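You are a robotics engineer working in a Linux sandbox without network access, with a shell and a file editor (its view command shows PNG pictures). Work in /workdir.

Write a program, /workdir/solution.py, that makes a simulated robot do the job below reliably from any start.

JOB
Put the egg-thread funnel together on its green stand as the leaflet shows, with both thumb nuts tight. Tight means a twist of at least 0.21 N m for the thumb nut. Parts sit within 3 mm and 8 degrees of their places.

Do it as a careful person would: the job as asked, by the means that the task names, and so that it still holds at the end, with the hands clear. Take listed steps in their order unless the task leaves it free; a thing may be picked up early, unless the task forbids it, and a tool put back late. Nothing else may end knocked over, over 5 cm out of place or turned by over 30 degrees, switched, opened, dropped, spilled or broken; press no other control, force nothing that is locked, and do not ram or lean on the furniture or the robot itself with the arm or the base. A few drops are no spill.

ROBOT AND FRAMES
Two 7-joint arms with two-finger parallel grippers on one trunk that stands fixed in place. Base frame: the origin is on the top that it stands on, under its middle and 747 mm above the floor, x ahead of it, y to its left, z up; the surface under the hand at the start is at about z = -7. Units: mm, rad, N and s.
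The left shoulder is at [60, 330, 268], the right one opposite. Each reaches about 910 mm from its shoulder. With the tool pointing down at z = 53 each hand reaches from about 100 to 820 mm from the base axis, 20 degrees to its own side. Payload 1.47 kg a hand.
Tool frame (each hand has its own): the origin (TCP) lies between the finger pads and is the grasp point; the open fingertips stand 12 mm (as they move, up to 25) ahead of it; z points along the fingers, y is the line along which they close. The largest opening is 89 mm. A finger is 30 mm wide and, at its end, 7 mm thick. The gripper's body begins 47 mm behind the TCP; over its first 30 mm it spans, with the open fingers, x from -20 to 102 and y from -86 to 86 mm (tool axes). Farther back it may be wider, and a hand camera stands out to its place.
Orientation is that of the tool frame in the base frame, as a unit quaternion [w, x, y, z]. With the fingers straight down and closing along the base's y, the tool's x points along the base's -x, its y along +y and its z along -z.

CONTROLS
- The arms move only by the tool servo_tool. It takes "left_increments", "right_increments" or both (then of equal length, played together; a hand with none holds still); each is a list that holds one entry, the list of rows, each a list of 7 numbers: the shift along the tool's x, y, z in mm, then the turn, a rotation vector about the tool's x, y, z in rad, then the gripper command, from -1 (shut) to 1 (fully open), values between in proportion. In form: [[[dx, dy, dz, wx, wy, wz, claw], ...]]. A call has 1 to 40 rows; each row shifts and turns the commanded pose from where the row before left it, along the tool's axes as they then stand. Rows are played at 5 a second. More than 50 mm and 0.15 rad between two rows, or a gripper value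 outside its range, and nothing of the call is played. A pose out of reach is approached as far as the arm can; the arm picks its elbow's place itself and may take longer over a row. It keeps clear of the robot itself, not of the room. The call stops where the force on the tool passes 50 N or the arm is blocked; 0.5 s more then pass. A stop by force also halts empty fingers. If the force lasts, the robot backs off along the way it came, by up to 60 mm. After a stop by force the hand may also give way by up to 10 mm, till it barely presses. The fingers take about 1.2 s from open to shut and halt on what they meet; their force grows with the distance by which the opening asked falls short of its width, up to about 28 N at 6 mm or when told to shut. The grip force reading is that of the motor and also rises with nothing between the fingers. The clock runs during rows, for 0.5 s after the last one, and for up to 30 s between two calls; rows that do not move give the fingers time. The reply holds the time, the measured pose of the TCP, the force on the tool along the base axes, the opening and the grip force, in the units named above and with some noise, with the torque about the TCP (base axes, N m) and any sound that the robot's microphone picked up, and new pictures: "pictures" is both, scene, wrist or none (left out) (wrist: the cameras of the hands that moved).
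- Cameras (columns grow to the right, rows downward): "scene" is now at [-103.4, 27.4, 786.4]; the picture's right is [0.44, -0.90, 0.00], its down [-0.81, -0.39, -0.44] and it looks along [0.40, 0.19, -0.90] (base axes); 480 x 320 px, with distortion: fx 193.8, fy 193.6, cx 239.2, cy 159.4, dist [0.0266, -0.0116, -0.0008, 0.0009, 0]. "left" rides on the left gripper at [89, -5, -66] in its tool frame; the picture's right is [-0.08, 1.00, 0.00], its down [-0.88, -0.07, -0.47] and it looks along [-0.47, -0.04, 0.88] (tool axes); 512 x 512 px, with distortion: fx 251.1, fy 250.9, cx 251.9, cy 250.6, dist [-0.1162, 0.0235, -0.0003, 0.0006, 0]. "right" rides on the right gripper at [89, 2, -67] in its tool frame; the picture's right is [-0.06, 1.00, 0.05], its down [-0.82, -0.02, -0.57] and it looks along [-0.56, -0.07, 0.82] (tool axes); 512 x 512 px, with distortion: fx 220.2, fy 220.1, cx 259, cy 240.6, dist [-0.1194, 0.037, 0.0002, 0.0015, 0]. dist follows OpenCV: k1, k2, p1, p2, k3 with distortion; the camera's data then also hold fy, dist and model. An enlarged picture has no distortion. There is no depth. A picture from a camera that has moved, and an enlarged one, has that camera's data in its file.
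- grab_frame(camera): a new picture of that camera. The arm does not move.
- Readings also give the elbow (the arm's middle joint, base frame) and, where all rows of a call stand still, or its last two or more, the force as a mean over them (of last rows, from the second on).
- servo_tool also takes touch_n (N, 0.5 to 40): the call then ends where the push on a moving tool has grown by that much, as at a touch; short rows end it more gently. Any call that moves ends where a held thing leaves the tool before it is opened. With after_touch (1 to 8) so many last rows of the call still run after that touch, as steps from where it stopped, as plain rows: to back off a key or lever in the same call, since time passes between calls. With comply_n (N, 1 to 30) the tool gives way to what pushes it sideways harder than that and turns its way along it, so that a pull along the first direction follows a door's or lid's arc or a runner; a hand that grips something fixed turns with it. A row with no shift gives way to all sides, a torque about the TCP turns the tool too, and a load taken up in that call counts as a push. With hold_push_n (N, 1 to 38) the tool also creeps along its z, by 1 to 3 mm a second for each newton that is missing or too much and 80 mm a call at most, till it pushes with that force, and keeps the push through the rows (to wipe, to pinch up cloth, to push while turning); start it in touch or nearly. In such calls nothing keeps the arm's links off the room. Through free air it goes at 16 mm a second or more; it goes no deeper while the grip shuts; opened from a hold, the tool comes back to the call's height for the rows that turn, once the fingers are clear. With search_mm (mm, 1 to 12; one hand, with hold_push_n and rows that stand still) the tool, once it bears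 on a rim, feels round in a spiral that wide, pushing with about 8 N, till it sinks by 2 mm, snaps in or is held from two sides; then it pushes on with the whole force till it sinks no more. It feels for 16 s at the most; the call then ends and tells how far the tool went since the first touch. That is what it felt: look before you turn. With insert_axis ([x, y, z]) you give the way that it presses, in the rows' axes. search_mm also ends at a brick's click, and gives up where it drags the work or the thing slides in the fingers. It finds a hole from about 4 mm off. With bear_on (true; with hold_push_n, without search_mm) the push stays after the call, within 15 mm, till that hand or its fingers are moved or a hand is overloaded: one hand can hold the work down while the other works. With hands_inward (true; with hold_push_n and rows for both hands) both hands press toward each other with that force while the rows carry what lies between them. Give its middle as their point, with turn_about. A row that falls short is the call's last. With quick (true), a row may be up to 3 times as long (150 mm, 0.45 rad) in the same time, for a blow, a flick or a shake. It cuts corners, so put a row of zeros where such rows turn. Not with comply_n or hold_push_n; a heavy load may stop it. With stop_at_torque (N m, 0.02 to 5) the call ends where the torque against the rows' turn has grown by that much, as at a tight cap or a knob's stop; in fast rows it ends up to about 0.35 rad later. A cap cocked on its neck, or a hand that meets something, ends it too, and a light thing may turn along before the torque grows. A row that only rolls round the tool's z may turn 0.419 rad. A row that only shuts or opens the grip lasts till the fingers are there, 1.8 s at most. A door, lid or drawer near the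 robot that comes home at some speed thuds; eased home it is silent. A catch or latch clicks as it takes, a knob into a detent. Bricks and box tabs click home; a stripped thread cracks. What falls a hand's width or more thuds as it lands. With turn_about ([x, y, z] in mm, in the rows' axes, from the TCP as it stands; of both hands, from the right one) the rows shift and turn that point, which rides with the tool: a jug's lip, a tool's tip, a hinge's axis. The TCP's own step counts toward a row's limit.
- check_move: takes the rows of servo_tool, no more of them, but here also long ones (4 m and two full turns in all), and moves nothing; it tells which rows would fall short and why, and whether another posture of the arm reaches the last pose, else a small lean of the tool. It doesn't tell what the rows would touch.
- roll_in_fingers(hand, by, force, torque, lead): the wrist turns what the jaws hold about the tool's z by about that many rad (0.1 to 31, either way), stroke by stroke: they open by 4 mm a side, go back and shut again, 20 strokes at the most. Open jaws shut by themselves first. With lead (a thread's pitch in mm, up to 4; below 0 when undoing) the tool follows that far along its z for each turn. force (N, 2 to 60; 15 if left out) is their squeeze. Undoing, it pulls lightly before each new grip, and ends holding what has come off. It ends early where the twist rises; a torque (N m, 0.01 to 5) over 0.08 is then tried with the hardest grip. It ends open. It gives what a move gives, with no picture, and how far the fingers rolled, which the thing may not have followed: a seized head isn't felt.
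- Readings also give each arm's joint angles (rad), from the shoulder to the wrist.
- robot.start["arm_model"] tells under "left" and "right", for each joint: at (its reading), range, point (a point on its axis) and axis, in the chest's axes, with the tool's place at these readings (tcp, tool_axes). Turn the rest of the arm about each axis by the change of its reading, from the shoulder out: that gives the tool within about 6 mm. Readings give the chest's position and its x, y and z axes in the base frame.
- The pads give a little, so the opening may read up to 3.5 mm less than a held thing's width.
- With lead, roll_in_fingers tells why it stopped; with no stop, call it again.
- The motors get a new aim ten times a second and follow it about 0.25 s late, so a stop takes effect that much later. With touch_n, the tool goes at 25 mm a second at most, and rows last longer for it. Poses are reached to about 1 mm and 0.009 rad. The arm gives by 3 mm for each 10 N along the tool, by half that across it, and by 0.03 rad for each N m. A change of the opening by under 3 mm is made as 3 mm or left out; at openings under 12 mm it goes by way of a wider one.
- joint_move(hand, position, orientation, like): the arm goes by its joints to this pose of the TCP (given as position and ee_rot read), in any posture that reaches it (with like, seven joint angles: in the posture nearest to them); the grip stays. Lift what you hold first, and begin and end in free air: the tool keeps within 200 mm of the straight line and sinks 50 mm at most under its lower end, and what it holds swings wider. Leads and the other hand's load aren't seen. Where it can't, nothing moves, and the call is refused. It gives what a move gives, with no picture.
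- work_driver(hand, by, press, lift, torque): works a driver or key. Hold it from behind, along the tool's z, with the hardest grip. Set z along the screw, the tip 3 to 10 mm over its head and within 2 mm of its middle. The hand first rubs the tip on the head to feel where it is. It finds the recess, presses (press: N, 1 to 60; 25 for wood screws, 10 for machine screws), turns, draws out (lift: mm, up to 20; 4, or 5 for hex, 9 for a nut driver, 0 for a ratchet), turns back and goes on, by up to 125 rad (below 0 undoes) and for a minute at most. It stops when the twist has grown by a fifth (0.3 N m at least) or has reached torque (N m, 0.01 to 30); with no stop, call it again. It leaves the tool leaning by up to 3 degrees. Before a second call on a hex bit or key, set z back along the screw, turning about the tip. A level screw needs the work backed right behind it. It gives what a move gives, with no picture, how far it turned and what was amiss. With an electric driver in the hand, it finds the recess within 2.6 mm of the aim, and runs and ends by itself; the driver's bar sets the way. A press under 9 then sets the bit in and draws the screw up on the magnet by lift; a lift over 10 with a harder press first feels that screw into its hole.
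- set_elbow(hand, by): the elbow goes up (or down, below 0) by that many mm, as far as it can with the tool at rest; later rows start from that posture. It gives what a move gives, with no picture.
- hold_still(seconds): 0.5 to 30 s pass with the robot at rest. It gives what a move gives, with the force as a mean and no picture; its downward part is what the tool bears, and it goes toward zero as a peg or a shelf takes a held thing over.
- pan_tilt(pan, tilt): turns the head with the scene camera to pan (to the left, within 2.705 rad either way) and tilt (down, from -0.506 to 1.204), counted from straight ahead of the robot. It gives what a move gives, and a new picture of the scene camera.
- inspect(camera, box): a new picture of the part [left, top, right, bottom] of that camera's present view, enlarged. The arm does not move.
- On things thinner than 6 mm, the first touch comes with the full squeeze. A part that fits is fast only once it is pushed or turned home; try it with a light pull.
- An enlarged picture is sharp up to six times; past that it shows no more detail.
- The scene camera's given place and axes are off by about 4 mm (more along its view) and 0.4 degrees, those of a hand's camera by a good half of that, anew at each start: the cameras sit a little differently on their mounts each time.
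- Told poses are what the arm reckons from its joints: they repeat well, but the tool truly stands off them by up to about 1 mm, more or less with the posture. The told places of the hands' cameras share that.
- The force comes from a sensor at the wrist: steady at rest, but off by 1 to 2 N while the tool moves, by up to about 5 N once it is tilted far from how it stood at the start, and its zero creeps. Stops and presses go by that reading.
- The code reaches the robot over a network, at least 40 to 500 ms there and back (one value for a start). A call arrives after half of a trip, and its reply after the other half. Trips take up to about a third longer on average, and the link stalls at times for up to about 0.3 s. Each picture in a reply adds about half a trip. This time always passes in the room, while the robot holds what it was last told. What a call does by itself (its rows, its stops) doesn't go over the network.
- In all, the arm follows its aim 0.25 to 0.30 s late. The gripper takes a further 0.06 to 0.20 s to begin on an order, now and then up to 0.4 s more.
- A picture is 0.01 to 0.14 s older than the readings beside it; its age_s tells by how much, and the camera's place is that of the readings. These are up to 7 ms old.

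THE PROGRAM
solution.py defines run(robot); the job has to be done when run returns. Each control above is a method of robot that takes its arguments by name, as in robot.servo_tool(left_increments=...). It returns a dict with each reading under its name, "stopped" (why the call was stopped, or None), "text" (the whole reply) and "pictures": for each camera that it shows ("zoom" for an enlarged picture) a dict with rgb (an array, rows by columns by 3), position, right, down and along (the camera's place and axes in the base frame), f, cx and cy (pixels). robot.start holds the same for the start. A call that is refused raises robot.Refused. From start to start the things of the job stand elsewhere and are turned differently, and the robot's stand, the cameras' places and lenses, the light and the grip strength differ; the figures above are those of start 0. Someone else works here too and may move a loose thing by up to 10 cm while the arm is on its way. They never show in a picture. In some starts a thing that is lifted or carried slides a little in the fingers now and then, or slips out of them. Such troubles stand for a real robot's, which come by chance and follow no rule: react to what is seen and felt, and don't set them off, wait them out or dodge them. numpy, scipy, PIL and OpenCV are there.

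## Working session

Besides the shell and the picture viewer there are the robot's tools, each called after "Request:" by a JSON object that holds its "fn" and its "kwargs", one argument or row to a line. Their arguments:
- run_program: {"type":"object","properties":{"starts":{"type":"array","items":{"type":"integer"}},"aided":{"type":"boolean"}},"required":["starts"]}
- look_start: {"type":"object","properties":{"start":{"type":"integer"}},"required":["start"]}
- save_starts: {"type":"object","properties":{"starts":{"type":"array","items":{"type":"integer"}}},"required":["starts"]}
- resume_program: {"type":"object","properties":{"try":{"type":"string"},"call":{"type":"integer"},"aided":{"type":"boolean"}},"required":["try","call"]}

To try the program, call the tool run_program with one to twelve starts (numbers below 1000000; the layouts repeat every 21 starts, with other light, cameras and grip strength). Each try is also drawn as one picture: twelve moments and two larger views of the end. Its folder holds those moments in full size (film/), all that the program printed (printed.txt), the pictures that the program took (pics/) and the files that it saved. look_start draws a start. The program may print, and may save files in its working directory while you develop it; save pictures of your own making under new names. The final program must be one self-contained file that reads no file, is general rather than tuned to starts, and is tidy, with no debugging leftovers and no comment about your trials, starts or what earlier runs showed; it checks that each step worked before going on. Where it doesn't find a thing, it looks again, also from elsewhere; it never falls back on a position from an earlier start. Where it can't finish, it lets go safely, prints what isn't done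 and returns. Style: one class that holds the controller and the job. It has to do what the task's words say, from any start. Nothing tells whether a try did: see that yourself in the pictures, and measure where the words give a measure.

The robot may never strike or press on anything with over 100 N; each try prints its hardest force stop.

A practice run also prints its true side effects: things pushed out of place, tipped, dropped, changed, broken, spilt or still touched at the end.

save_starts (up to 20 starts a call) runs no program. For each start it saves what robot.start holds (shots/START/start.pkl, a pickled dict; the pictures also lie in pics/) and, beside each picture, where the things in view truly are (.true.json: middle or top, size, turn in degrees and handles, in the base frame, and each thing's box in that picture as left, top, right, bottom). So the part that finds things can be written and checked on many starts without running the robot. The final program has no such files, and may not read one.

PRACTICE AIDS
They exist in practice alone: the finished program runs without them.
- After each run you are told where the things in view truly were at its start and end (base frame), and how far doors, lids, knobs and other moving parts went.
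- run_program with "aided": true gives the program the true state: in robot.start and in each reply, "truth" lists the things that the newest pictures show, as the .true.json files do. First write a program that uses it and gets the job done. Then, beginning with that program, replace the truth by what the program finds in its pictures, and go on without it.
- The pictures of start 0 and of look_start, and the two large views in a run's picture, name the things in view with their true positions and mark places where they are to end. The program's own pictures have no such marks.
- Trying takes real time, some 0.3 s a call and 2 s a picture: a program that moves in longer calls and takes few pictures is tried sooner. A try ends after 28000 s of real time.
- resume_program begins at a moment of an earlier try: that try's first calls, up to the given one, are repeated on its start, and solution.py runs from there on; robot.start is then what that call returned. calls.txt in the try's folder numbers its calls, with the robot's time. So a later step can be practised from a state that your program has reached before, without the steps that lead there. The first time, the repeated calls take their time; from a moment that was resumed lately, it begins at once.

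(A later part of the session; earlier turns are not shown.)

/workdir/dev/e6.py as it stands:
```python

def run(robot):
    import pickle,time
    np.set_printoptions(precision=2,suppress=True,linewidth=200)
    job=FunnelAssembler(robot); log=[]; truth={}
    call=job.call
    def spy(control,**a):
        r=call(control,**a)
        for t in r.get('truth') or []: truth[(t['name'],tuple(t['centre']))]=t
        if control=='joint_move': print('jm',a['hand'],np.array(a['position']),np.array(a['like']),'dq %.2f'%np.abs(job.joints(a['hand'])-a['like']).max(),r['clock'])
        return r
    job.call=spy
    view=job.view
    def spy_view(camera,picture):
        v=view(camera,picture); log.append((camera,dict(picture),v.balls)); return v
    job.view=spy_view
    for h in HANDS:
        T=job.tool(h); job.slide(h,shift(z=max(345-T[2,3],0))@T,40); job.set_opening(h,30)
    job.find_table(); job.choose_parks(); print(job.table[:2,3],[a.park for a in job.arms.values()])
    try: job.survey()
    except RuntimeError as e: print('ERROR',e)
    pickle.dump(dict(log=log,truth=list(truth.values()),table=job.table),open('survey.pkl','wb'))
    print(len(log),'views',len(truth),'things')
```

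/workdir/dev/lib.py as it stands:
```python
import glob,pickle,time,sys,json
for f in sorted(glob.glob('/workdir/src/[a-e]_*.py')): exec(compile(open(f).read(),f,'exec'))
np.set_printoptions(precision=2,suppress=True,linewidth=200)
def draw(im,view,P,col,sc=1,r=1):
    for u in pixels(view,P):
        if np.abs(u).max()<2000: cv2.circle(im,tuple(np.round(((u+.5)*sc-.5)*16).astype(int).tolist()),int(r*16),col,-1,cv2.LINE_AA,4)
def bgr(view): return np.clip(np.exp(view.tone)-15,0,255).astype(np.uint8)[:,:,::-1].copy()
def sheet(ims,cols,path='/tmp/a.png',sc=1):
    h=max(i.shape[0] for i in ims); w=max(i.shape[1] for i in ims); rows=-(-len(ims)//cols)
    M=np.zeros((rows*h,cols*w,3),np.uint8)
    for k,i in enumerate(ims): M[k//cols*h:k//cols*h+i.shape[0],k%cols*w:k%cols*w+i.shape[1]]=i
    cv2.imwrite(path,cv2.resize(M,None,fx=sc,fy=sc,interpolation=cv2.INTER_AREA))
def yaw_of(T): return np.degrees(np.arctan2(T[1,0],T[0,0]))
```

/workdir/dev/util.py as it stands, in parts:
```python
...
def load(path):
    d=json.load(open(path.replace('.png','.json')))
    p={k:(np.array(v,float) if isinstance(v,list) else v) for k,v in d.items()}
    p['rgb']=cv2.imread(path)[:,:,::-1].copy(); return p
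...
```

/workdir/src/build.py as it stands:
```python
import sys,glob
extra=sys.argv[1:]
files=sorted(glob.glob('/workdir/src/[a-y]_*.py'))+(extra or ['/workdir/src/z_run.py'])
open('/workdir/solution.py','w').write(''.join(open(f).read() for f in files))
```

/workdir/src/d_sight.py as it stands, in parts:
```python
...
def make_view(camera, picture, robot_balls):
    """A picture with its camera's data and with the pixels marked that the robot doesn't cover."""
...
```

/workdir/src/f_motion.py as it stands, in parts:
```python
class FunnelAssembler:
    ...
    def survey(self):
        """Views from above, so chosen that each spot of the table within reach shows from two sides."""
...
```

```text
truly, at the end (base frame, mm): drip pan middle [300.0, -143.0, 5.0], turned -100.0 degrees; spout plate middle [209.0, 476.0, 14.0], turned -138.0 degrees; gasket middle [277.0, 413.0, 12.0], turned -140.0 degrees; copper funnel middle [481.0, 422.0, 22.0], turned -103.0 degrees; brass spout middle [473.0, 155.0, -3.0], turned 46.0 degrees; brass spout middle [402.0, -227.0, -3.0], turned -170.0 degrees; brass spout middle [57.0, -227.0, -3.0], turned -108.0 degrees; brass spout middle [135.0, -50.0, -3.0], turned 80.0 degrees; brass spout middle [494.0, -5.0, -3.0], turned -135.0 degrees; yolk sieve middle [397.0, -67.0, 10.0], turned -81.0 degrees; funnel lid middle [423.0, -368.0, 8.0], turned 1.0 degrees; thumb nut middle [517.0, -222.0, 2.0], turned 31.0 degrees; thumb nut middle [463.0, -166.0, 2.0], turned 153.0 degrees; leaflet middle [655.0, 51.0, 124.0], turned -103.0 degrees
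[370.  90.] [array([-1.6 , -0.85,  0.  ,  2.15,  0.  ,  1.84,  0.  ]), array([-1.6 , -0.85,  0.  ,  2.15,  0.  ,  1.84,  0.  ])]
jm right [ 345.25 -477.83  392.65] [ 0.5  -0.73 -0.63  2.03 -0.35  1.67 -1.62] dq 0.02 11.2
jm right [ 173.46 -554.25  420.98] [-0.55 -0.79 -0.32  2.09 -0.17  1.76 -0.81] dq 0.02 13.1
jm right [  54.1 -529.8  420.3] [-1.6  -0.85  0.    2.15  0.    1.84  0.  ] dq 0.05 15.1
jm left [360.79 332.28 388.94] [ 0.47 -0.74 -0.35  2.19 -0.14  1.52 -1.52] dq 0.01 17.3
jm left [268.91 400.47 397.38] [-0.33 -1.05  0.    2.38  0.    1.56 -0.53] dq 0.02 19.2
jm left [484.24 262.84 379.89] [ 0.16 -0.14  0.    1.75  0.    1.54  1.83] dq 0.03 22.8
jm left [362.19 554.81 334.6 ] [-0.64 -0.53  0.    2.29  0.    1.16  0.52] dq 0.00 25.3
jm left [354.64 157.27 378.62] [ 0.53 -0.44  0.    2.04  0.    1.55  2.02] dq 0.04 27.9
jm left [162.15 169.93 416.88] [ 1.   -0.69  0.    2.05  0.    2.02  1.47] dq 0.07 29.6
jm left [290.37 298.01 428.47] [ 0.11 -0.56  0.02  1.94  0.01  1.97  2.08] dq 0.03 31.5
jm left [268.45 513.63 435.69] [-0.72 -0.43  0.    1.83  0.    1.93  2.72] dq 0.01 33.2
jm left [629.72 518.38 333.66] [-0.32  0.28  0.    1.43  0.    1.26  0.08] dq 0.00 37.2
jm left [281.29 557.9  404.95] [-0.8  -0.5   0.    2.    0.    1.64  0.  ] dq 0.03 39.9
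jm left [ 54.03 529.66 420.23] [-1.6  -0.85  0.    2.15  0.    1.84  0.  ] dq 0.05 41.5
jm right [ 255.81 -552.53  422.45] [-0.83 -0.46 -0.01  1.9  -0.01  1.8   1.27] dq 0.01 44.3
jm right [ 456.1  -373.24  383.25] [-0.11 -0.08  0.    1.66  0.    1.76  2.5 ] dq 0.04 46.5
jm right [ 235.14 -288.94  387.64] [ 0.23 -0.87  0.    2.24  0.    1.87  2.68] dq 0.06 48.5
jm right [ 214.88 -253.16  386.07] [ 0.46 -0.76  0.    2.18  0.    1.98  0.28] dq 0.02 52.1
jm right [ 444.06 -233.9   382.35] [ 0.25 -0.62  0.    2.32  0.    1.   -0.4 ] dq 0.01 54.2
jm right [ 303.56 -503.44  378.27] [-0.62 -0.81 -0.    2.35 -0.    1.35  0.08] dq 0.02 56.2
jm right [  77.75 -524.68  370.07] [-1.48 -1.01  0.    2.38  0.    1.69  0.57] dq 0.03 58.0
jm right [  56.98 -317.35  488.95] [-1.34 -1.03  0.    1.88  0.    2.58  1.57] dq 0.01 60.0
jm right [ 266.15 -475.16  479.08] [-0.61 -0.5   0.    1.74 -0.    2.02  2.05] dq 0.01 62.0
jm right [ 552.57 -267.    372.15] [0.13 0.03 0.   1.6  0.   1.46 2.55] dq 0.10 64.4
left over 7 54
16 views 17 things

start 9: the program ran to its end; ended at 68 s after 42 calls; force stops 0; side effects: none; picture: runs/012_start9/film.png
truly, at the start (base frame, mm): drip pan middle [228.0, -340.0, 8.0], turned 100.0 degrees; spout plate middle [207.0, 518.0, 17.0], turned 66.0 degrees; gasket middle [302.0, 498.0, 15.0], turned 81.0 degrees; copper funnel middle [451.0, 388.0, 25.0], turned 71.0 degrees; brass spout middle [163.0, 171.0, 1.0], turned -36.0 degrees; brass spout middle [452.0, -185.0, 1.0], turned -108.0 degrees; brass spout middle [113.0, -92.0, 1.0], turned -27.0 degrees; brass spout middle [418.0, -234.0, 1.0], turned -7.0 degrees; brass spout middle [342.0, -157.0, 1.0], turned -70.0 degrees; yolk sieve middle [400.0, -53.0, 13.0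], turned -54.0 degrees; funnel lid middle [444.0, 162.0, 11.0], turned 115.0 degrees; thumb nut middle [95.0, -189.0, 5.0], turned -25.0 degrees; thumb nut middle [508.0, -97.0, 5.0], turned -11.0 degrees; leaflet middle [667.0, 162.0, 128.0], turned -100.0 degrees; funnel stand middle [298.0, 203.0, 54.0], turned -94.0 degrees; spout rack middle [258.0, -90.0, 13.0], turned -87.0 degrees
truly, at the end (base frame, mm): drip pan middle [228.0, -340.0, 8.0], turned 100.0 degrees; spout plate middle [207.0, 518.0, 17.0], turned 66.0 degrees; gasket middle [302.0, 498.0, 15.0], turned 81.0 degrees; copper funnel middle [451.0, 388.0, 25.0], turned 71.0 degrees; brass spout middle [163.0, 171.0, 1.0], turned -36.0 degrees; brass spout middle [452.0, -185.0, 1.0], turned -108.0 degrees; brass spout middle [113.0, -92.0, 1.0], turned -27.0 degrees; brass spout middle [418.0, -234.0, 1.0], turned -7.0 degrees; brass spout middle [342.0, -157.0, 1.0], turned -70.0 degrees; yolk sieve middle [400.0, -53.0, 13.0], turned -54.0 degrees; funnel lid middle [444.0, 162.0, 11.0], turned 115.0 degrees; thumb nut middle [95.0, -189.0, 5.0], turned -25.0 degrees; thumb nut middle [508.0, -97.0, 5.0], turned -11.0 degrees
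[380. 200.] [array([-1.6 , -0.85,  0.  ,  2.15,  0.  ,  1.84,  0.  ]), array([-1.6 , -0.85,  0.  ,  2.15,  0.  ,  1.84,  0.  ])]
jm right [ 384.24 -428.25  380.23] [ 0.24 -0.5  -0.42  2.03 -0.13  1.58 -1.71] dq 0.00 11.3
jm right [ 210.91 -552.2   408.7 ] [-0.68 -0.68 -0.21  2.09 -0.06  1.71 -0.85] dq 0.02 13.2
jm right [  54.36 -529.82  420.26] [-1.6  -0.85  0.    2.15  0.    1.84  0.  ] dq 0.06 15.0
jm left [433.57 123.58 338.32] [ 0.5  -0.1   0.    1.82  0.    1.51 -1.3 ] dq 0.07 17.7
jm left [427.66 524.34 378.02] [-0.49  0.04  0.    1.53  0.    1.84 -1.54] dq 0.01 19.9
jm left [247.42 663.95 410.98] [-1.06 -0.47  0.    2.03  0.    1.36  0.14] dq 0.06 22.8
jm left [410.24 424.92 393.54] [-0.23 -0.46 -0.02  2.03 -0.01  1.46  1.09] dq 0.00 25.0
jm left [354.92 157.25 378.66] [ 0.53 -0.44  0.    2.04  0.    1.55  2.02] dq 0.04 27.0
jm left [610.65 498.79 418.21] [-0.3   0.18  0.    1.34  0.    1.38  0.97] dq 0.03 29.9
jm left [102.89 691.42 382.48] [-1.45 -0.34  0.    1.93  0.    1.58  1.21] dq 0.01 33.0
jm left [ 43.28 356.97 404.02] [-2.13 -0.97  0.    2.23  0.    2.41  2.78] dq 0.02 36.5
jm left [189.64 614.45 415.9 ] [-1.15 -0.46  0.    1.93 -0.    1.72  1.15] dq 0.02 39.3
jm left [639.32 416.71 408.41] [-0.15  0.04  0.    1.63  0.    1.04 -0.47] dq 0.15 41.9
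jm left [162.45 169.9  416.89] [ 1.   -0.69  0.    2.05  0.    2.02  1.47] dq 0.06 45.0
jm left [246.   387.22 417.78] [-0.33 -0.77  0.02  2.1   0.01  1.93  0.72] dq 0.00 47.4
jm left [ 54.36 529.67 420.26] [-1.6  -0.85  0.    2.15  0.    1.84  0.  ] dq 0.05 49.6
jm right [ 270.31 -477.28  408.34] [-0.59 -0.65 -0.01  2.08 -0.01  1.76 -0.6 ] dq 0.03 52.2
jm right [ 352.19 -217.08  384.95] [ 0.37 -0.45  0.    2.    0.    1.69 -1.24] dq 0.00 54.2
jm right [ 390.11 -230.17  427.38] [ 0.29 -0.71  0.    2.19  0.    1.28  0.46] dq 0.00 57.1
jm right [ 321.23 -200.06  356.28] [ 0.46 -0.45  0.    2.08  0.    1.71  1.9 ] dq 0.01 59.8
jm right [  75.03 -206.67  422.47] [ 1.45 -1.09  0.    2.22  0.    1.98 -0.48] dq 0.03 63.4
jm right [ 552.91 -267.03  372.11] [0.13 0.03 0.   1.6  0.   1.46 2.55] dq 0.13 67.8
left over 7 59
16 views 17 things
```

```bash
cd /workdir && sed -i "/if control=='joint_move': print/d" dev/e6.py && python src/build.py dev/e6.py
```

```text
(no output)
```

Request:
{"fn": "run_program", "kwargs": {
  "starts": [10,11,12,13,14,15,16,17,18,19],
  "aided": true
}}

```text
start 10: the program ran to its end; ended at 76 s after 46 calls; force stops 0; side effects: none; picture: runs/013_start10/film.png
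truly, at the start (base frame, mm): drip pan middle [420.0, -623.0, 3.0], turned -175.0 degrees; spout plate middle [123.0, 130.0, 12.0], turned 75.0 degrees; gasket middle [206.0, 114.0, 10.0], turned 80.0 degrees; copper funnel middle [362.0, -8.0, 20.0], turned 111.0 degrees; brass spout middle [406.0, -202.0, -4.0], turned -154.0 degrees; brass spout middle [86.0, -479.0, -4.0], turned 175.0 degrees; brass spout middle [273.0, -547.0, -4.0], turned -73.0 degrees; brass spout middle [242.0, -513.0, 16.0], turned 34.0 degrees; brass spout middle [348.0, -305.0, -4.0], turned -84.0 degrees; yolk sieve middle [442.0, -442.0, 8.0], turned -99.0 degrees; funnel lid middle [68.0, -139.0, 6.0], turned 113.0 degrees; thumb nut middle [25.0, -445.0, 0.0], turned -48.0 degrees; thumb nut middle [323.0, -387.0, 0.0], turned 88.0 degrees; leaflet middle [545.0, -106.0, 123.0], turned -77.0 degrees; funnel stand middle [204.0, -164.0, 49.0], turned -80.0 degrees; plate rest middle [164.0, 124.0, -1.0], turned -99.0 degrees
truly, at the end (base frame, mm): drip pan middle [420.0, -623.0, 3.0], turned -175.0 degrees; spout plate middle [123.0, 130.0, 12.0], turned 75.0 degrees; gasket middle [206.0, 114.0, 10.0], turned 80.0 degrees; copper funnel middle [362.0, -8.0, 20.0], turned 111.0 degrees; brass spout middle [406.0, -202.0, -4.0], turned -154.0 degrees; brass spout middle [86.0, -479.0, -4.0], turned 175.0 degrees; brass spout middle [273.0, -547.0, -4.0], turned -73.0 degrees; brass spout middle [242.0, -513.0, 16.0], turned 34.0 degrees; brass spout middle [348.0, -305.0, -4.0], turned -84.0 degrees; yolk sieve middle [442.0, -442.0, 8.0], turned -99.0 degrees; funnel lid middle [68.0, -139.0, 6.0], turned 113.0 degrees; thumb nut middle [25.0, -445.0, 0.0], turned -48.0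 degrees; thumb nut middle [323.0, -387.0, 0.0], turned 88.0 degrees
[ 280. -160.] [array([ 0.2 , -0.1 ,  0.  ,  1.65,  0.  ,  1.59,  0.  ]), array([-1.6 , -0.85,  0.  ,  2.15,  0.  ,  1.84,  0.  ])]
left over 51 146
19 views 17 things

start 11: the program ran to its end; ended at 64 s after 42 calls; force stops 0; side effects: none; picture: runs/013_start11/film.png
truly, at the start (base frame, mm): drip pan middle [396.0, -8.0, 7.0], turned -90.0 degrees; spout plate middle [97.0, 565.0, 16.0], turned 131.0 degrees; gasket middle [184.0, 611.0, 14.0], turned 128.0 degrees; copper funnel middle [370.0, 541.0, 24.0], turned -91.0 degrees; brass spout middle [582.0, 85.0, -1.0], turned -160.0 degrees; brass spout middle [530.0, -96.0, -1.0], turned 64.0 degrees; brass spout middle [342.0, 387.0, -1.0], turned -56.0 degrees; brass spout middle [213.0, -145.0, -1.0], turned 78.0 degrees; brass spout middle [326.0, -210.0, -1.0], turned -5.0 degrees; yolk sieve middle [393.0, 186.0, 12.0], turned 104.0 degrees; funnel lid middle [291.0, 17.0, 10.0], turned -83.0 degrees; thumb nut middle [526.0, -27.0, 4.0], turned -120.0 degrees; thumb nut middle [111.0, -43.0, 4.0], turned 74.0 degrees; spout rack middle [218.0, 21.0, 12.0], turned -84.0 degrees; leaflet middle [584.0, 369.0, 126.0], turned -92.0 degrees; funnel stand middle [225.0, 289.0, 53.0], turned -84.0 degrees
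truly, at the end (base frame, mm): drip pan middle [396.0, -8.0, 7.0], turned -90.0 degrees; spout plate middle [97.0, 565.0, 16.0], turned 131.0 degrees; gasket middle [184.0, 611.0, 14.0], turned 128.0 degrees; copper funnel middle [370.0, 541.0, 24.0], turned -91.0 degrees; brass spout middle [582.0, 85.0, -1.0], turned -160.0 degrees; brass spout middle [530.0, -96.0, -1.0], turned 64.0 degrees; brass spout middle [342.0, 387.0, -1.0], turned -56.0 degrees; brass spout middle [213.0, -145.0, -1.0], turned 78.0 degrees; brass spout middle [326.0, -210.0, -1.0], turned -5.0 degrees; yolk sieve middle [393.0, 186.0, 12.0], turned 104.0 degrees; funnel lid middle [291.0, 17.0, 10.0], turned -83.0 degrees; thumb nut middle [526.0, -27.0, 4.0], turned -120.0 degrees; thumb nut middle [111.0, -43.0, 4.0], turned 74.0 degrees; plate rest middle [144.0, 587.0, 3.0], turned -58.0 degrees
[320. 310.] [array([-1.6 , -0.85,  0.  ,  2.15,  0.  ,  1.84,  0.  ]), array([-1.6 , -0.85,  0.  ,  2.15,  0.  ,  1.84,  0.  ])]
left over 8 70
16 views 17 things

start 12: the program ran to its end; ended at 71 s after 47 calls; force stops 0; side effects: none; picture: runs/013_start12/film.png
truly, at the start (base frame, mm): drip pan middle [271.0, -391.0, 8.0], turned 161.0 degrees; spout plate middle [138.0, 476.0, 17.0], turned 99.0 degrees; gasket middle [229.0, 482.0, 15.0], turned -84.0 degrees; copper funnel middle [384.0, 396.0, 25.0], turned -104.0 degrees; brass spout middle [68.0, -156.0, 0.0], turned -61.0 degrees; brass spout middle [347.0, 184.0, 0.0], turned -144.0 degrees; brass spout middle [343.0, 70.0, 0.0], turned 167.0 degrees; brass spout middle [129.0, 81.0, 0.0], turned 71.0 degrees; brass spout middle [91.0, -66.0, 0.0], turned -58.0 degrees; yolk sieve middle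 [362.0, -163.0, 13.0], turned -9.0 degrees; funnel lid middle [433.0, -18.0, 11.0], turned 40.0 degrees; thumb nut middle [556.0, -92.0, 5.0], turned -81.0 degrees; thumb nut middle [383.0, -308.0, 5.0], turned -32.0 degrees; leaflet middle [607.0, 222.0, 127.0], turned -87.0 degrees; spout rack middle [220.0, -124.0, 21.0], turned -84.0 degrees; funnel stand middle [227.0, 144.0, 54.0], turned -84.0 degrees
truly, at the end (base frame, mm): drip pan middle [271.0, -391.0, 8.0], turned 161.0 degrees; spout plate middle [138.0, 476.0, 17.0], turned 99.0 degrees; gasket middle [229.0, 482.0, 15.0], turned -84.0 degrees; copper funnel middle [384.0, 396.0, 25.0], turned -104.0 degrees; brass spout middle [68.0, -156.0, 0.0], turned -61.0 degrees; brass spout middle [347.0, 184.0, 0.0], turned -144.0 degrees; brass spout middle [343.0, 70.0, 0.0], turned 167.0 degrees; brass spout middle [129.0, 81.0, 0.0], turned 71.0 degrees; brass spout middle [91.0, -66.0, 0.0], turned -58.0 degrees; yolk sieve middle [362.0, -163.0, 13.0], turned -9.0 degrees; funnel lid middle [433.0, -18.0, 11.0], turned 40.0 degrees; thumb nut middle [556.0, -92.0, 5.0], turned -81.0 degrees; thumb nut middle [383.0, -308.0, 5.0], turned -32.0 degrees; plate rest middle [185.0, 477.0, 4.0], turned -84.0 degrees
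[310. 150.] [array([-1.6 , -0.85,  0.  ,  2.15,  0.  ,  1.84,  0.  ]), array([-1.6 , -0.85,  0.  ,  2.15,  0.  ,  1.84,  0.  ])]
left over 7 80
18 views 17 things

start 13: the program ran to its end; ended at 70 s after 45 calls; force stops 0; side effects: none; picture: runs/013_start13/film.png
truly, at the start (base frame, mm): drip pan middle [439.0, -17.0, 9.0], turned -34.0 degrees; spout plate middle [240.0, 491.0, 18.0], turned -105.0 degrees; gasket middle [330.0, 455.0, 16.0], turned 77.0 degrees; copper funnel middle [462.0, 442.0, 26.0], turned -102.0 degrees; brass spout middle [157.0, 106.0, 1.0], turned 61.0 degrees; brass spout middle [273.0, -237.0, 1.0], turned -162.0 degrees; brass spout middle [525.0, 84.0, 1.0], turned -15.0 degrees; brass spout middle [99.0, 129.0, 1.0], turned 58.0 degrees; brass spout middle [435.0, -114.0, 1.0], turned -15.0 degrees; yolk sieve middle [419.0, -263.0, 14.0], turned -61.0 degrees; funnel lid middle [307.0, -83.0, 12.0], turned -84.0 degrees; thumb nut middle [155.0, -291.0, 6.0], turned 106.0 degrees; thumb nut middle [69.0, -196.0, 6.0], turned -135.0 degrees; funnel stand middle [296.0, 173.0, 55.0], turned -97.0 degrees; spout rack middle [227.0, -85.0, 14.0], turned -97.0 degrees; leaflet middle [681.0, 192.0, 128.0], turned -100.0 degrees
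truly, at the end (base frame, mm): drip pan middle [439.0, -17.0, 9.0], turned -34.0 degrees; spout plate middle [240.0, 491.0, 18.0], turned -105.0 degrees; gasket middle [330.0, 455.0, 16.0], turned 77.0 degrees; copper funnel middle [462.0, 442.0, 26.0], turned -102.0 degrees; brass spout middle [157.0, 106.0, 1.0], turned 61.0 degrees; brass spout middle [525.0, 84.0, 1.0], turned -15.0 degrees; brass spout middle [99.0, 129.0, 1.0], turned 58.0 degrees; brass spout middle [435.0, -114.0, 1.0], turned -15.0 degrees; yolk sieve middle [419.0, -263.0, 14.0], turned -61.0 degrees; funnel lid middle [307.0, -83.0, 12.0], turned -84.0 degrees; thumb nut middle [155.0, -291.0, 6.0], turned 106.0 degrees; thumb nut middle [69.0, -196.0, 6.0], turned -135.0 degrees
[380. 170.] [array([-1.6 , -0.85,  0.  ,  2.15,  0.  ,  1.84,  0.  ]), array([-1.6 , -0.85,  0.  ,  2.15,  0.  ,  1.84,  0.  ])]
left over 6 43
17 views 17 things

start 14: the program ran to its end; ended at 74 s after 39 calls; force stops 0; side effects: none; picture: runs/013_start14/film.png
truly, at the start (base frame, mm): drip pan middle [306.0, 98.0, 10.0], turned -80.0 degrees; spout plate middle [-7.0, 643.0, 19.0], turned 79.0 degrees; gasket middle [98.0, 598.0, 17.0], turned 70.0 degrees; copper funnel middle [291.0, 597.0, 27.0], turned 111.0 degrees; brass spout middle [330.0, -113.0, 3.0], turned 135.0 degrees; brass spout middle [175.0, -44.0, 3.0], turned -179.0 degrees; brass spout middle [319.0, 328.0, 3.0], turned 67.0 degrees; brass spout middle [521.0, -12.0, 3.0], turned -121.0 degrees; brass spout middle [401.0, 17.0, 3.0], turned -80.0 degrees; yolk sieve middle [168.0, -187.0, 15.0], turned -40.0 degrees; funnel lid middle [419.0, 152.0, 13.0], turned -90.0 degrees; thumb nut middle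 [375.0, -39.0, 7.0], turned 81.0 degrees; thumb nut middle [87.0, 196.0, 7.0], turned 25.0 degrees; leaflet middle [550.0, 374.0, 130.0], turned -77.0 degrees; spout rack middle [222.0, 39.0, 15.0], turned -76.0 degrees; funnel stand middle [204.0, 309.0, 56.0], turned -72.0 degrees
truly, at the end (base frame, mm): drip pan middle [306.0, 98.0, 10.0], turned -80.0 degrees; spout plate middle [-7.0, 643.0, 19.0], turned 79.0 degrees; gasket middle [98.0, 598.0, 17.0], turned 70.0 degrees; copper funnel middle [291.0, 597.0, 27.0], turned 111.0 degrees; brass spout middle [330.0, -113.0, 3.0], turned 135.0 degrees; brass spout middle [175.0, -44.0, 3.0], turned -179.0 degrees; brass spout middle [319.0, 328.0, 3.0], turned 67.0 degrees; brass spout middle [521.0, -12.0, 3.0], turned -121.0 degrees; brass spout middle [401.0, 17.0, 3.0], turned -80.0 degrees; yolk sieve middle [168.0, -187.0, 15.0], turned -40.0 degrees; funnel lid middle [419.0, 152.0, 13.0], turned -90.0 degrees; thumb nut middle [375.0, -39.0, 7.0], turned 81.0 degrees; thumb nut middle [87.0, 196.0, 7.0], turned 25.0 degrees; plate rest middle [55.0, 615.0, 6.0], turned -107.0 degrees
[270. 330.] [array([-1.6 , -0.85,  0.  ,  2.15,  0.  ,  1.84,  0.  ]), array([-1.6 , -0.85,  0.  ,  2.15,  0.  ,  1.84,  0.  ])]
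left over 10 68
15 views 17 things

start 15: the program ran to its end; ended at 84 s after 49 calls; force stops 0; side effects: none; picture: runs/013_start15/film.png
truly, at the start (base frame, mm): drip pan middle [380.0, -6.0, 3.0], turned -105.0 degrees; spout plate middle [215.0, 556.0, 12.0], turned 56.0 degrees; gasket middle [272.0, 484.0, 10.0], turned 60.0 degrees; copper funnel middle [525.0, 486.0, 20.0], turned 100.0 degrees; brass spout middle [42.0, -156.0, -4.0], turned -42.0 degrees; brass spout middle [110.0, -128.0, -4.0], turned -135.0 degrees; brass spout middle [151.0, 211.0, -4.0], turned 171.0 degrees; brass spout middle [485.0, -9.0, -4.0], turned -170.0 degrees; brass spout middle [151.0, -3.0, -4.0], turned 99.0 degrees; yolk sieve middle [486.0, -115.0, 8.0], turned -162.0 degrees; funnel lid middle [425.0, 175.0, 6.0], turned -131.0 degrees; thumb nut middle [315.0, -274.0, 0.0], turned -167.0 degrees; thumb nut middle [394.0, -230.0, 0.0], turned 100.0 degrees; leaflet middle [655.0, 142.0, 123.0], turned -101.0 degrees; funnel stand middle [288.0, 170.0, 50.0], turned -96.0 degrees; spout rack middle [249.0, -131.0, 8.0], turned -104.0 degrees
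truly, at the end (base frame, mm): drip pan middle [380.0, -6.0, 3.0], turned -105.0 degrees; spout plate middle [215.0, 556.0, 12.0], turned 56.0 degrees; gasket middle [272.0, 484.0, 10.0], turned 60.0 degrees; copper funnel middle [525.0, 486.0, 20.0], turned 100.0 degrees; brass spout middle [42.0, -156.0, -4.0], turned -42.0 degrees; brass spout middle [110.0, -128.0, -4.0], turned -135.0 degrees; brass spout middle [151.0, 211.0, -4.0], turned 171.0 degrees; brass spout middle [485.0, -9.0, -4.0], turned -170.0 degrees; brass spout middle [151.0, -3.0, -4.0], turned 99.0 degrees; yolk sieve middle [486.0, -115.0, 8.0], turned -162.0 degrees; funnel lid middle [425.0, 175.0, 6.0], turned -131.0 degrees; thumb nut middle [315.0, -274.0, 0.0], turned -167.0 degrees; thumb nut middle [394.0, -230.0, 0.0], turned 100.0 degrees; spout rack middle [249.0, -131.0, 8.0], turned -104.0 degrees
[350. 150.] [array([-1.6 , -0.85,  0.  ,  2.15,  0.  ,  1.84,  0.  ]), array([-1.6 , -0.85,  0.  ,  2.15,  0.  ,  1.84,  0.  ])]
left over 9 65
18 views 17 things

start 16: the program ran to its end; ended at 55 s after 38 calls; force stops 0; side effects: none; picture: runs/013_start16/film.png
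truly, at the start (base frame, mm): drip pan middle [447.0, -98.0, 10.0], turned 155.0 degrees; spout plate middle [280.0, 533.0, 19.0], turned 74.0 degrees; gasket middle [352.0, 494.0, 17.0], turned 67.0 degrees; copper funnel middle [494.0, 472.0, 27.0], turned 69.0 degrees; brass spout middle [77.0, -102.0, 3.0], turned -39.0 degrees; brass spout middle [267.0, -197.0, 3.0], turned -144.0 degrees; brass spout middle [258.0, -62.0, 3.0], turned -133.0 degrees; brass spout middle [108.0, 86.0, 3.0], turned 15.0 degrees; brass spout middle [288.0, -10.0, 3.0], turned -142.0 degrees; yolk sieve middle [416.0, 72.0, 15.0], turned 90.0 degrees; funnel lid middle [351.0, -279.0, 13.0], turned 55.0 degrees; thumb nut middle [83.0, -241.0, 7.0], turned 50.0 degrees; thumb nut middle [137.0, 177.0, 7.0], turned 64.0 degrees; spout rack middle [175.0, -72.0, 23.0], turned -104.0 degrees; plate rest middle [314.0, 505.0, 6.0], turned -112.0 degrees; leaflet middle [601.0, 152.0, 130.0], turned -107.0 degrees
truly, at the end (base frame, mm): drip pan middle [447.0, -98.0, 10.0], turned 155.0 degrees; spout plate middle [280.0, 533.0, 19.0], turned 74.0 degrees; gasket middle [352.0, 494.0, 17.0], turned 67.0 degrees; copper funnel middle [494.0, 472.0, 27.0], turned 69.0 degrees; brass spout middle [77.0, -102.0, 3.0], turned -39.0 degrees; brass spout middle [267.0, -197.0, 3.0], turned -144.0 degrees; brass spout middle [258.0, -62.0, 3.0], turned -133.0 degrees; brass spout middle [108.0, 86.0, 3.0], turned 15.0 degrees; brass spout middle [288.0, -10.0, 3.0], turned -142.0 degrees; yolk sieve middle [416.0, 72.0, 15.0], turned 90.0 degrees; funnel lid middle [351.0, -279.0, 13.0], turned 55.0 degrees; thumb nut middle [83.0, -241.0, 7.0], turned 50.0 degrees; thumb nut middle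 [137.0, 177.0, 7.0], turned 64.0 degrees
[360. 160.] [array([-1.6 , -0.85,  0.  ,  2.15,  0.  ,  1.84,  0.  ]), array([-1.6 , -0.85,  0.  ,  2.15,  0.  ,  1.84,  0.  ])]
left over 10 97
15 views 17 things

start 17: the program ran to its end; ended at 73 s after 41 calls; force stops 0; side effects: none; picture: runs/013_start17/film.png
truly, at the start (base frame, mm): drip pan middle [364.0, -8.0, 7.0], turned -80.0 degrees; copper funnel middle [319.0, 537.0, 24.0], turned -114.0 degrees; brass spout middle [219.0, -176.0, 0.0], turned -91.0 degrees; brass spout middle [411.0, -123.0, 0.0], turned 100.0 degrees; brass spout middle [139.0, -4.0, 0.0], turned -33.0 degrees; brass spout middle [94.0, 249.0, 0.0], turned 128.0 degrees; brass spout middle [101.0, 163.0, 0.0], turned 151.0 degrees; yolk sieve middle [461.0, 133.0, 12.0], turned -50.0 degrees; funnel lid middle [421.0, 314.0, 10.0], turned -94.0 degrees; thumb nut middle [115.0, 92.0, 4.0], turned 73.0 degrees; thumb nut middle [522.0, -83.0, 4.0], turned 150.0 degrees; leaflet middle [625.0, 284.0, 127.0], turned -82.0 degrees; funnel stand middle [280.0, 258.0, 53.0], turned -92.0 degrees; spout rack middle [256.0, -18.0, 12.0], turned -81.0 degrees
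truly, at the end (base frame, mm): drip pan middle [364.0, -8.0, 7.0], turned -80.0 degrees; spout plate middle [76.0, 551.0, 16.0], turned 73.0 degrees; gasket middle [148.0, 521.0, 14.0], turned 69.0 degrees; copper funnel middle [319.0, 537.0, 24.0], turned -114.0 degrees; brass spout middle [219.0, -176.0, 0.0], turned -91.0 degrees; brass spout middle [411.0, -123.0, 0.0], turned 100.0 degrees; brass spout middle [139.0, -4.0, 0.0], turned -33.0 degrees; brass spout middle [94.0, 249.0, 0.0], turned 128.0 degrees; brass spout middle [101.0, 163.0, 0.0], turned 151.0 degrees; yolk sieve middle [461.0, 133.0, 12.0], turned -50.0 degrees; funnel lid middle [421.0, 314.0, 10.0], turned -94.0 degrees; thumb nut middle [115.0, 92.0, 4.0], turned 73.0 degrees; thumb nut middle [522.0, -83.0, 4.0], turned 150.0 degrees; plate rest middle [110.0, 533.0, 3.0], turned -111.0 degrees
[340. 270.] [array([-1.6 , -0.85,  0.  ,  2.15,  0.  ,  1.84,  0.  ]), array([-1.6 , -0.85,  0.  ,  2.15,  0.  ,  1.84,  0.  ])]
left over 9 63
16 views 17 things

start 18: the program ran to its end; ended at 70 s after 42 calls; force stops 0; side effects: none; picture: runs/013_start18/film.png
truly, at the start (base frame, mm): drip pan middle [459.0, -238.0, 12.0], turned 75.0 degrees; spout plate middle [194.0, 472.0, 21.0], turned 78.0 degrees; gasket middle [302.0, 454.0, 19.0], turned 70.0 degrees; copper funnel middle [475.0, 356.0, 29.0], turned -108.0 degrees; brass spout middle [119.0, 95.0, 4.0], turned 72.0 degrees; brass spout middle [495.0, -48.0, 4.0], turned 92.0 degrees; brass spout middle [354.0, -254.0, 4.0], turned 59.0 degrees; brass spout middle [107.0, -13.0, 4.0], turned -118.0 degrees; brass spout middle [521.0, -104.0, 4.0], turned 51.0 degrees; yolk sieve middle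 [366.0, -106.0, 17.0], turned -174.0 degrees; funnel lid middle [433.0, 106.0, 15.0], turned -76.0 degrees; thumb nut middle [202.0, -270.0, 9.0], turned 55.0 degrees; thumb nut middle [161.0, -173.0, 9.0], turned -80.0 degrees; spout rack middle [225.0, -122.0, 17.0], turned -80.0 degrees; funnel stand middle [297.0, 155.0, 58.0], turned -96.0 degrees; leaflet middle [666.0, 187.0, 131.0], turned -100.0 degrees
truly, at the end (base frame, mm): drip pan middle [459.0, -238.0, 12.0], turned 75.0 degrees; gasket middle [302.0, 454.0, 19.0], turned 70.0 degrees; copper funnel middle [475.0, 356.0, 29.0], turned -108.0 degrees; brass spout middle [119.0, 95.0, 4.0], turned 72.0 degrees; brass spout middle [495.0, -48.0, 4.0], turned 92.0 degrees; brass spout middle [354.0, -254.0, 4.0], turned 59.0 degrees; brass spout middle [107.0, -13.0, 4.0], turned -118.0 degrees; brass spout middle [521.0, -104.0, 4.0], turned 51.0 degrees; yolk sieve middle [366.0, -106.0, 17.0], turned -174.0 degrees; funnel lid middle [433.0, 106.0, 15.0], turned -76.0 degrees; thumb nut middle [202.0, -270.0, 9.0], turned 55.0 degrees; thumb nut middle [161.0, -173.0, 9.0], turned -80.0 degrees
[390. 150.] [array([-1.6 , -0.85,  0.  ,  2.15,  0.  ,  1.84,  0.  ]), array([-1.6 , -0.85,  0.  ,  2.15,  0.  ,  1.84,  0.  ])]
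left over 4 61
16 views 17 things

start 19: the program ran to its end; ended at 72 s after 42 calls; force stops 0; side effects: none; picture: runs/013_start19/film.png
truly, at the start (base frame, mm): drip pan middle [421.0, 47.0, 6.0], turned 88.0 degrees; spout plate middle [143.0, 510.0, 15.0], turned 119.0 degrees; gasket middle [216.0, 550.0, 13.0], turned -61.0 degrees; copper funnel middle [488.0, 510.0, 23.0], turned 0.0 degrees; brass spout middle [95.0, 33.0, -2.0], turned -54.0 degrees; brass spout middle [238.0, -201.0, -2.0], turned 4.0 degrees; brass spout middle [177.0, -4.0, -2.0], turned 22.0 degrees; brass spout middle [77.0, -186.0, -2.0], turned -164.0 degrees; brass spout middle [151.0, -152.0, -2.0], turned -6.0 degrees; yolk sieve middle [313.0, -59.0, 11.0], turned -88.0 degrees; funnel lid middle [404.0, 267.0, 9.0], turned -85.0 degrees; thumb nut middle [488.0, 15.0, 3.0], turned -92.0 degrees; thumb nut middle [136.0, 85.0, 3.0], turned 66.0 degrees; leaflet middle [634.0, 127.0, 125.0], turned -92.0 degrees; plate rest middle [184.0, 524.0, 2.0], turned -55.0 degrees; spout rack middle [233.0, -58.0, 11.0], turned -90.0 degrees
truly, at the end (base frame, mm): drip pan middle [421.0, 47.0, 6.0], turned 88.0 degrees; spout plate middle [143.0, 510.0, 15.0], turned 119.0 degrees; gasket middle [216.0, 550.0, 13.0], turned -61.0 degrees; copper funnel middle [488.0, 510.0, 23.0], turned 0.0 degrees; brass spout middle [95.0, 33.0, -2.0], turned -54.0 degrees; brass spout middle [238.0, -201.0, -2.0], turned 4.0 degrees; brass spout middle [177.0, -4.0, -2.0], turned 22.0 degrees; brass spout middle [77.0, -186.0, -2.0], turned -164.0 degrees; brass spout middle [151.0, -152.0, -2.0], turned -6.0 degrees; yolk sieve middle [313.0, -59.0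, 11.0], turned -88.0 degrees; funnel lid middle [404.0, 267.0, 9.0], turned -85.0 degrees; thumb nut middle [488.0, 15.0, 3.0], turned -92.0 degrees; thumb nut middle [136.0, 85.0, 3.0], turned 66.0 degrees; plate rest middle [184.0, 524.0, 2.0], turned -55.0 degrees
[350. 230.] [array([-1.6 , -0.85,  0.  ,  2.15,  0.  ,  1.84,  0.  ]), array([-1.6 , -0.85,  0.  ,  2.15,  0.  ,  1.84,  0.  ])]
left over 13 80
15 views 17 things
```

```bash
cd /workdir && cat >> dev/lib.py <<'EOF'
def dataset(n):
    import glob
    d=pickle.load(open(glob.glob(f'/workdir/runs/01[23]_start{n}/survey.pkl')[0],'rb'))
    d['views']=[make_view(c,p,b) for c,p,b in d['log']]
    return d
EOF
cat > /tmp/t.py <<'EOF'
exec(open('/workdir/dev/lib.py').read())
d=dataset(6)
for t in d['truth']: print(t)
sheet([bgr(v) for v in d['views'][2:14]],4,sc=0.8)
EOF
python /tmp/t.py
```

```text
{'name': 'drip pan', 'centre': [423.0, -44.0, 7.0], 'size': [150.0, 54.0, 26.0], 'yaw': -166.0, 'tilt': 0, 'foot_top_z': [-6.0, 20.0]}
{'name': 'spout plate', 'centre': [221.0, 320.0, 16.0], 'size': [244.0, 56.0, 8.0], 'yaw': -96.0, 'tilt': 0, 'foot_top_z': [12.0, 20.0]}
{'name': 'gasket', 'centre': [295.0, 306.0, 14.0], 'size': [244.0, 56.0, 4.0], 'yaw': -95.0, 'tilt': 0, 'foot_top_z': [12.0, 16.0]}
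{'name': 'copper funnel', 'centre': [509.0, 238.0, 24.0], 'size': [244.0, 56.0, 60.0], 'yaw': -21.0, 'tilt': 0, 'foot_top_z': [-6.0, 54.0]}
{'name': 'brass spout', 'centre': [304.0, -546.0, 0.0], 'size': [16.0, 16.0, 41.0], 'yaw': 71.0, 'tilt': 79, 'foot_top_z': [-13.0, 13.0]}
{'name': 'brass spout', 'centre': [-2.0, -234.0, 0.0], 'size': [16.0, 16.0, 41.0], 'yaw': 158.0, 'tilt': 79, 'foot_top_z': [-13.0, 13.0]}
{'name': 'brass spout', 'centre': [273.0, -216.0, 0.0], 'size': [16.0, 16.0, 41.0], 'yaw': 86.0, 'tilt': 79, 'foot_top_z': [-13.0, 13.0]}
{'name': 'brass spout', 'centre': [103.0, 19.0, 0.0], 'size': [16.0, 16.0, 41.0], 'yaw': 63.0, 'tilt': 79, 'foot_top_z': [-13.0, 13.0]}
{'name': 'brass spout', 'centre': [9.0, -92.0, 0.0], 'size': [16.0, 16.0, 41.0], 'yaw': 62.0, 'tilt': 79, 'foot_top_z': [-13.0, 13.0]}
{'name': 'yolk sieve', 'centre': [505.0, -385.0, 12.0], 'size': [130.0, 50.0, 36.0], 'yaw': 152.0, 'tilt': 0, 'foot_top_z': [-6.0, 30.0]}
{'name': 'funnel lid', 'centre': [363.0, -261.0, 10.0], 'size': [130.0, 50.0, 32.0], 'yaw': 74.0, 'tilt': 0, 'foot_top_z': [-6.0, 26.0]}
{'name': 'thumb nut', 'centre': [443.0, -279.0, 4.0], 'size': [30.0, 30.0, 20.0], 'yaw': -27.0, 'tilt': 0, 'foot_top_z': [-6.0, 14.0]}
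{'name': 'thumb nut', 'centre': [231.0, -453.0, 4.0], 'size': [30.0, 30.0, 20.0], 'yaw': -147.0, 'tilt': 0, 'foot_top_z': [-6.0, 14.0]}
{'name': 'funnel stand', 'centre': [272.0, -14.0, 54.0], 'size': [270.0, 110.0, 118.0], 'yaw': -98.0, 'tilt': 0, 'foot_top_z': [-6.0, 113.0]}
{'name': 'leaflet', 'centre': [629.0, -82.0, 127.0], 'size': [420.0, 193.0, 265.0], 'yaw': -100.0, 'tilt': 0, 'foot_top_z': [-6.0, 260.0]}
{'name': 'spout rack', 'centre': [216.0, -295.0, 12.0], 'size': [192.0, 52.0, 36.0], 'yaw': -55.0, 'tilt': 180, 'foot_top_z': [-6.0, 30.0]}
{'name': 'plate rest', 'centre': [252.0, 312.0, 3.0], 'size': [162.0, 140.0, 18.0], 'yaw': -97.0, 'tilt': 0, 'foot_top_z': [-6.0, 12.0]}
```

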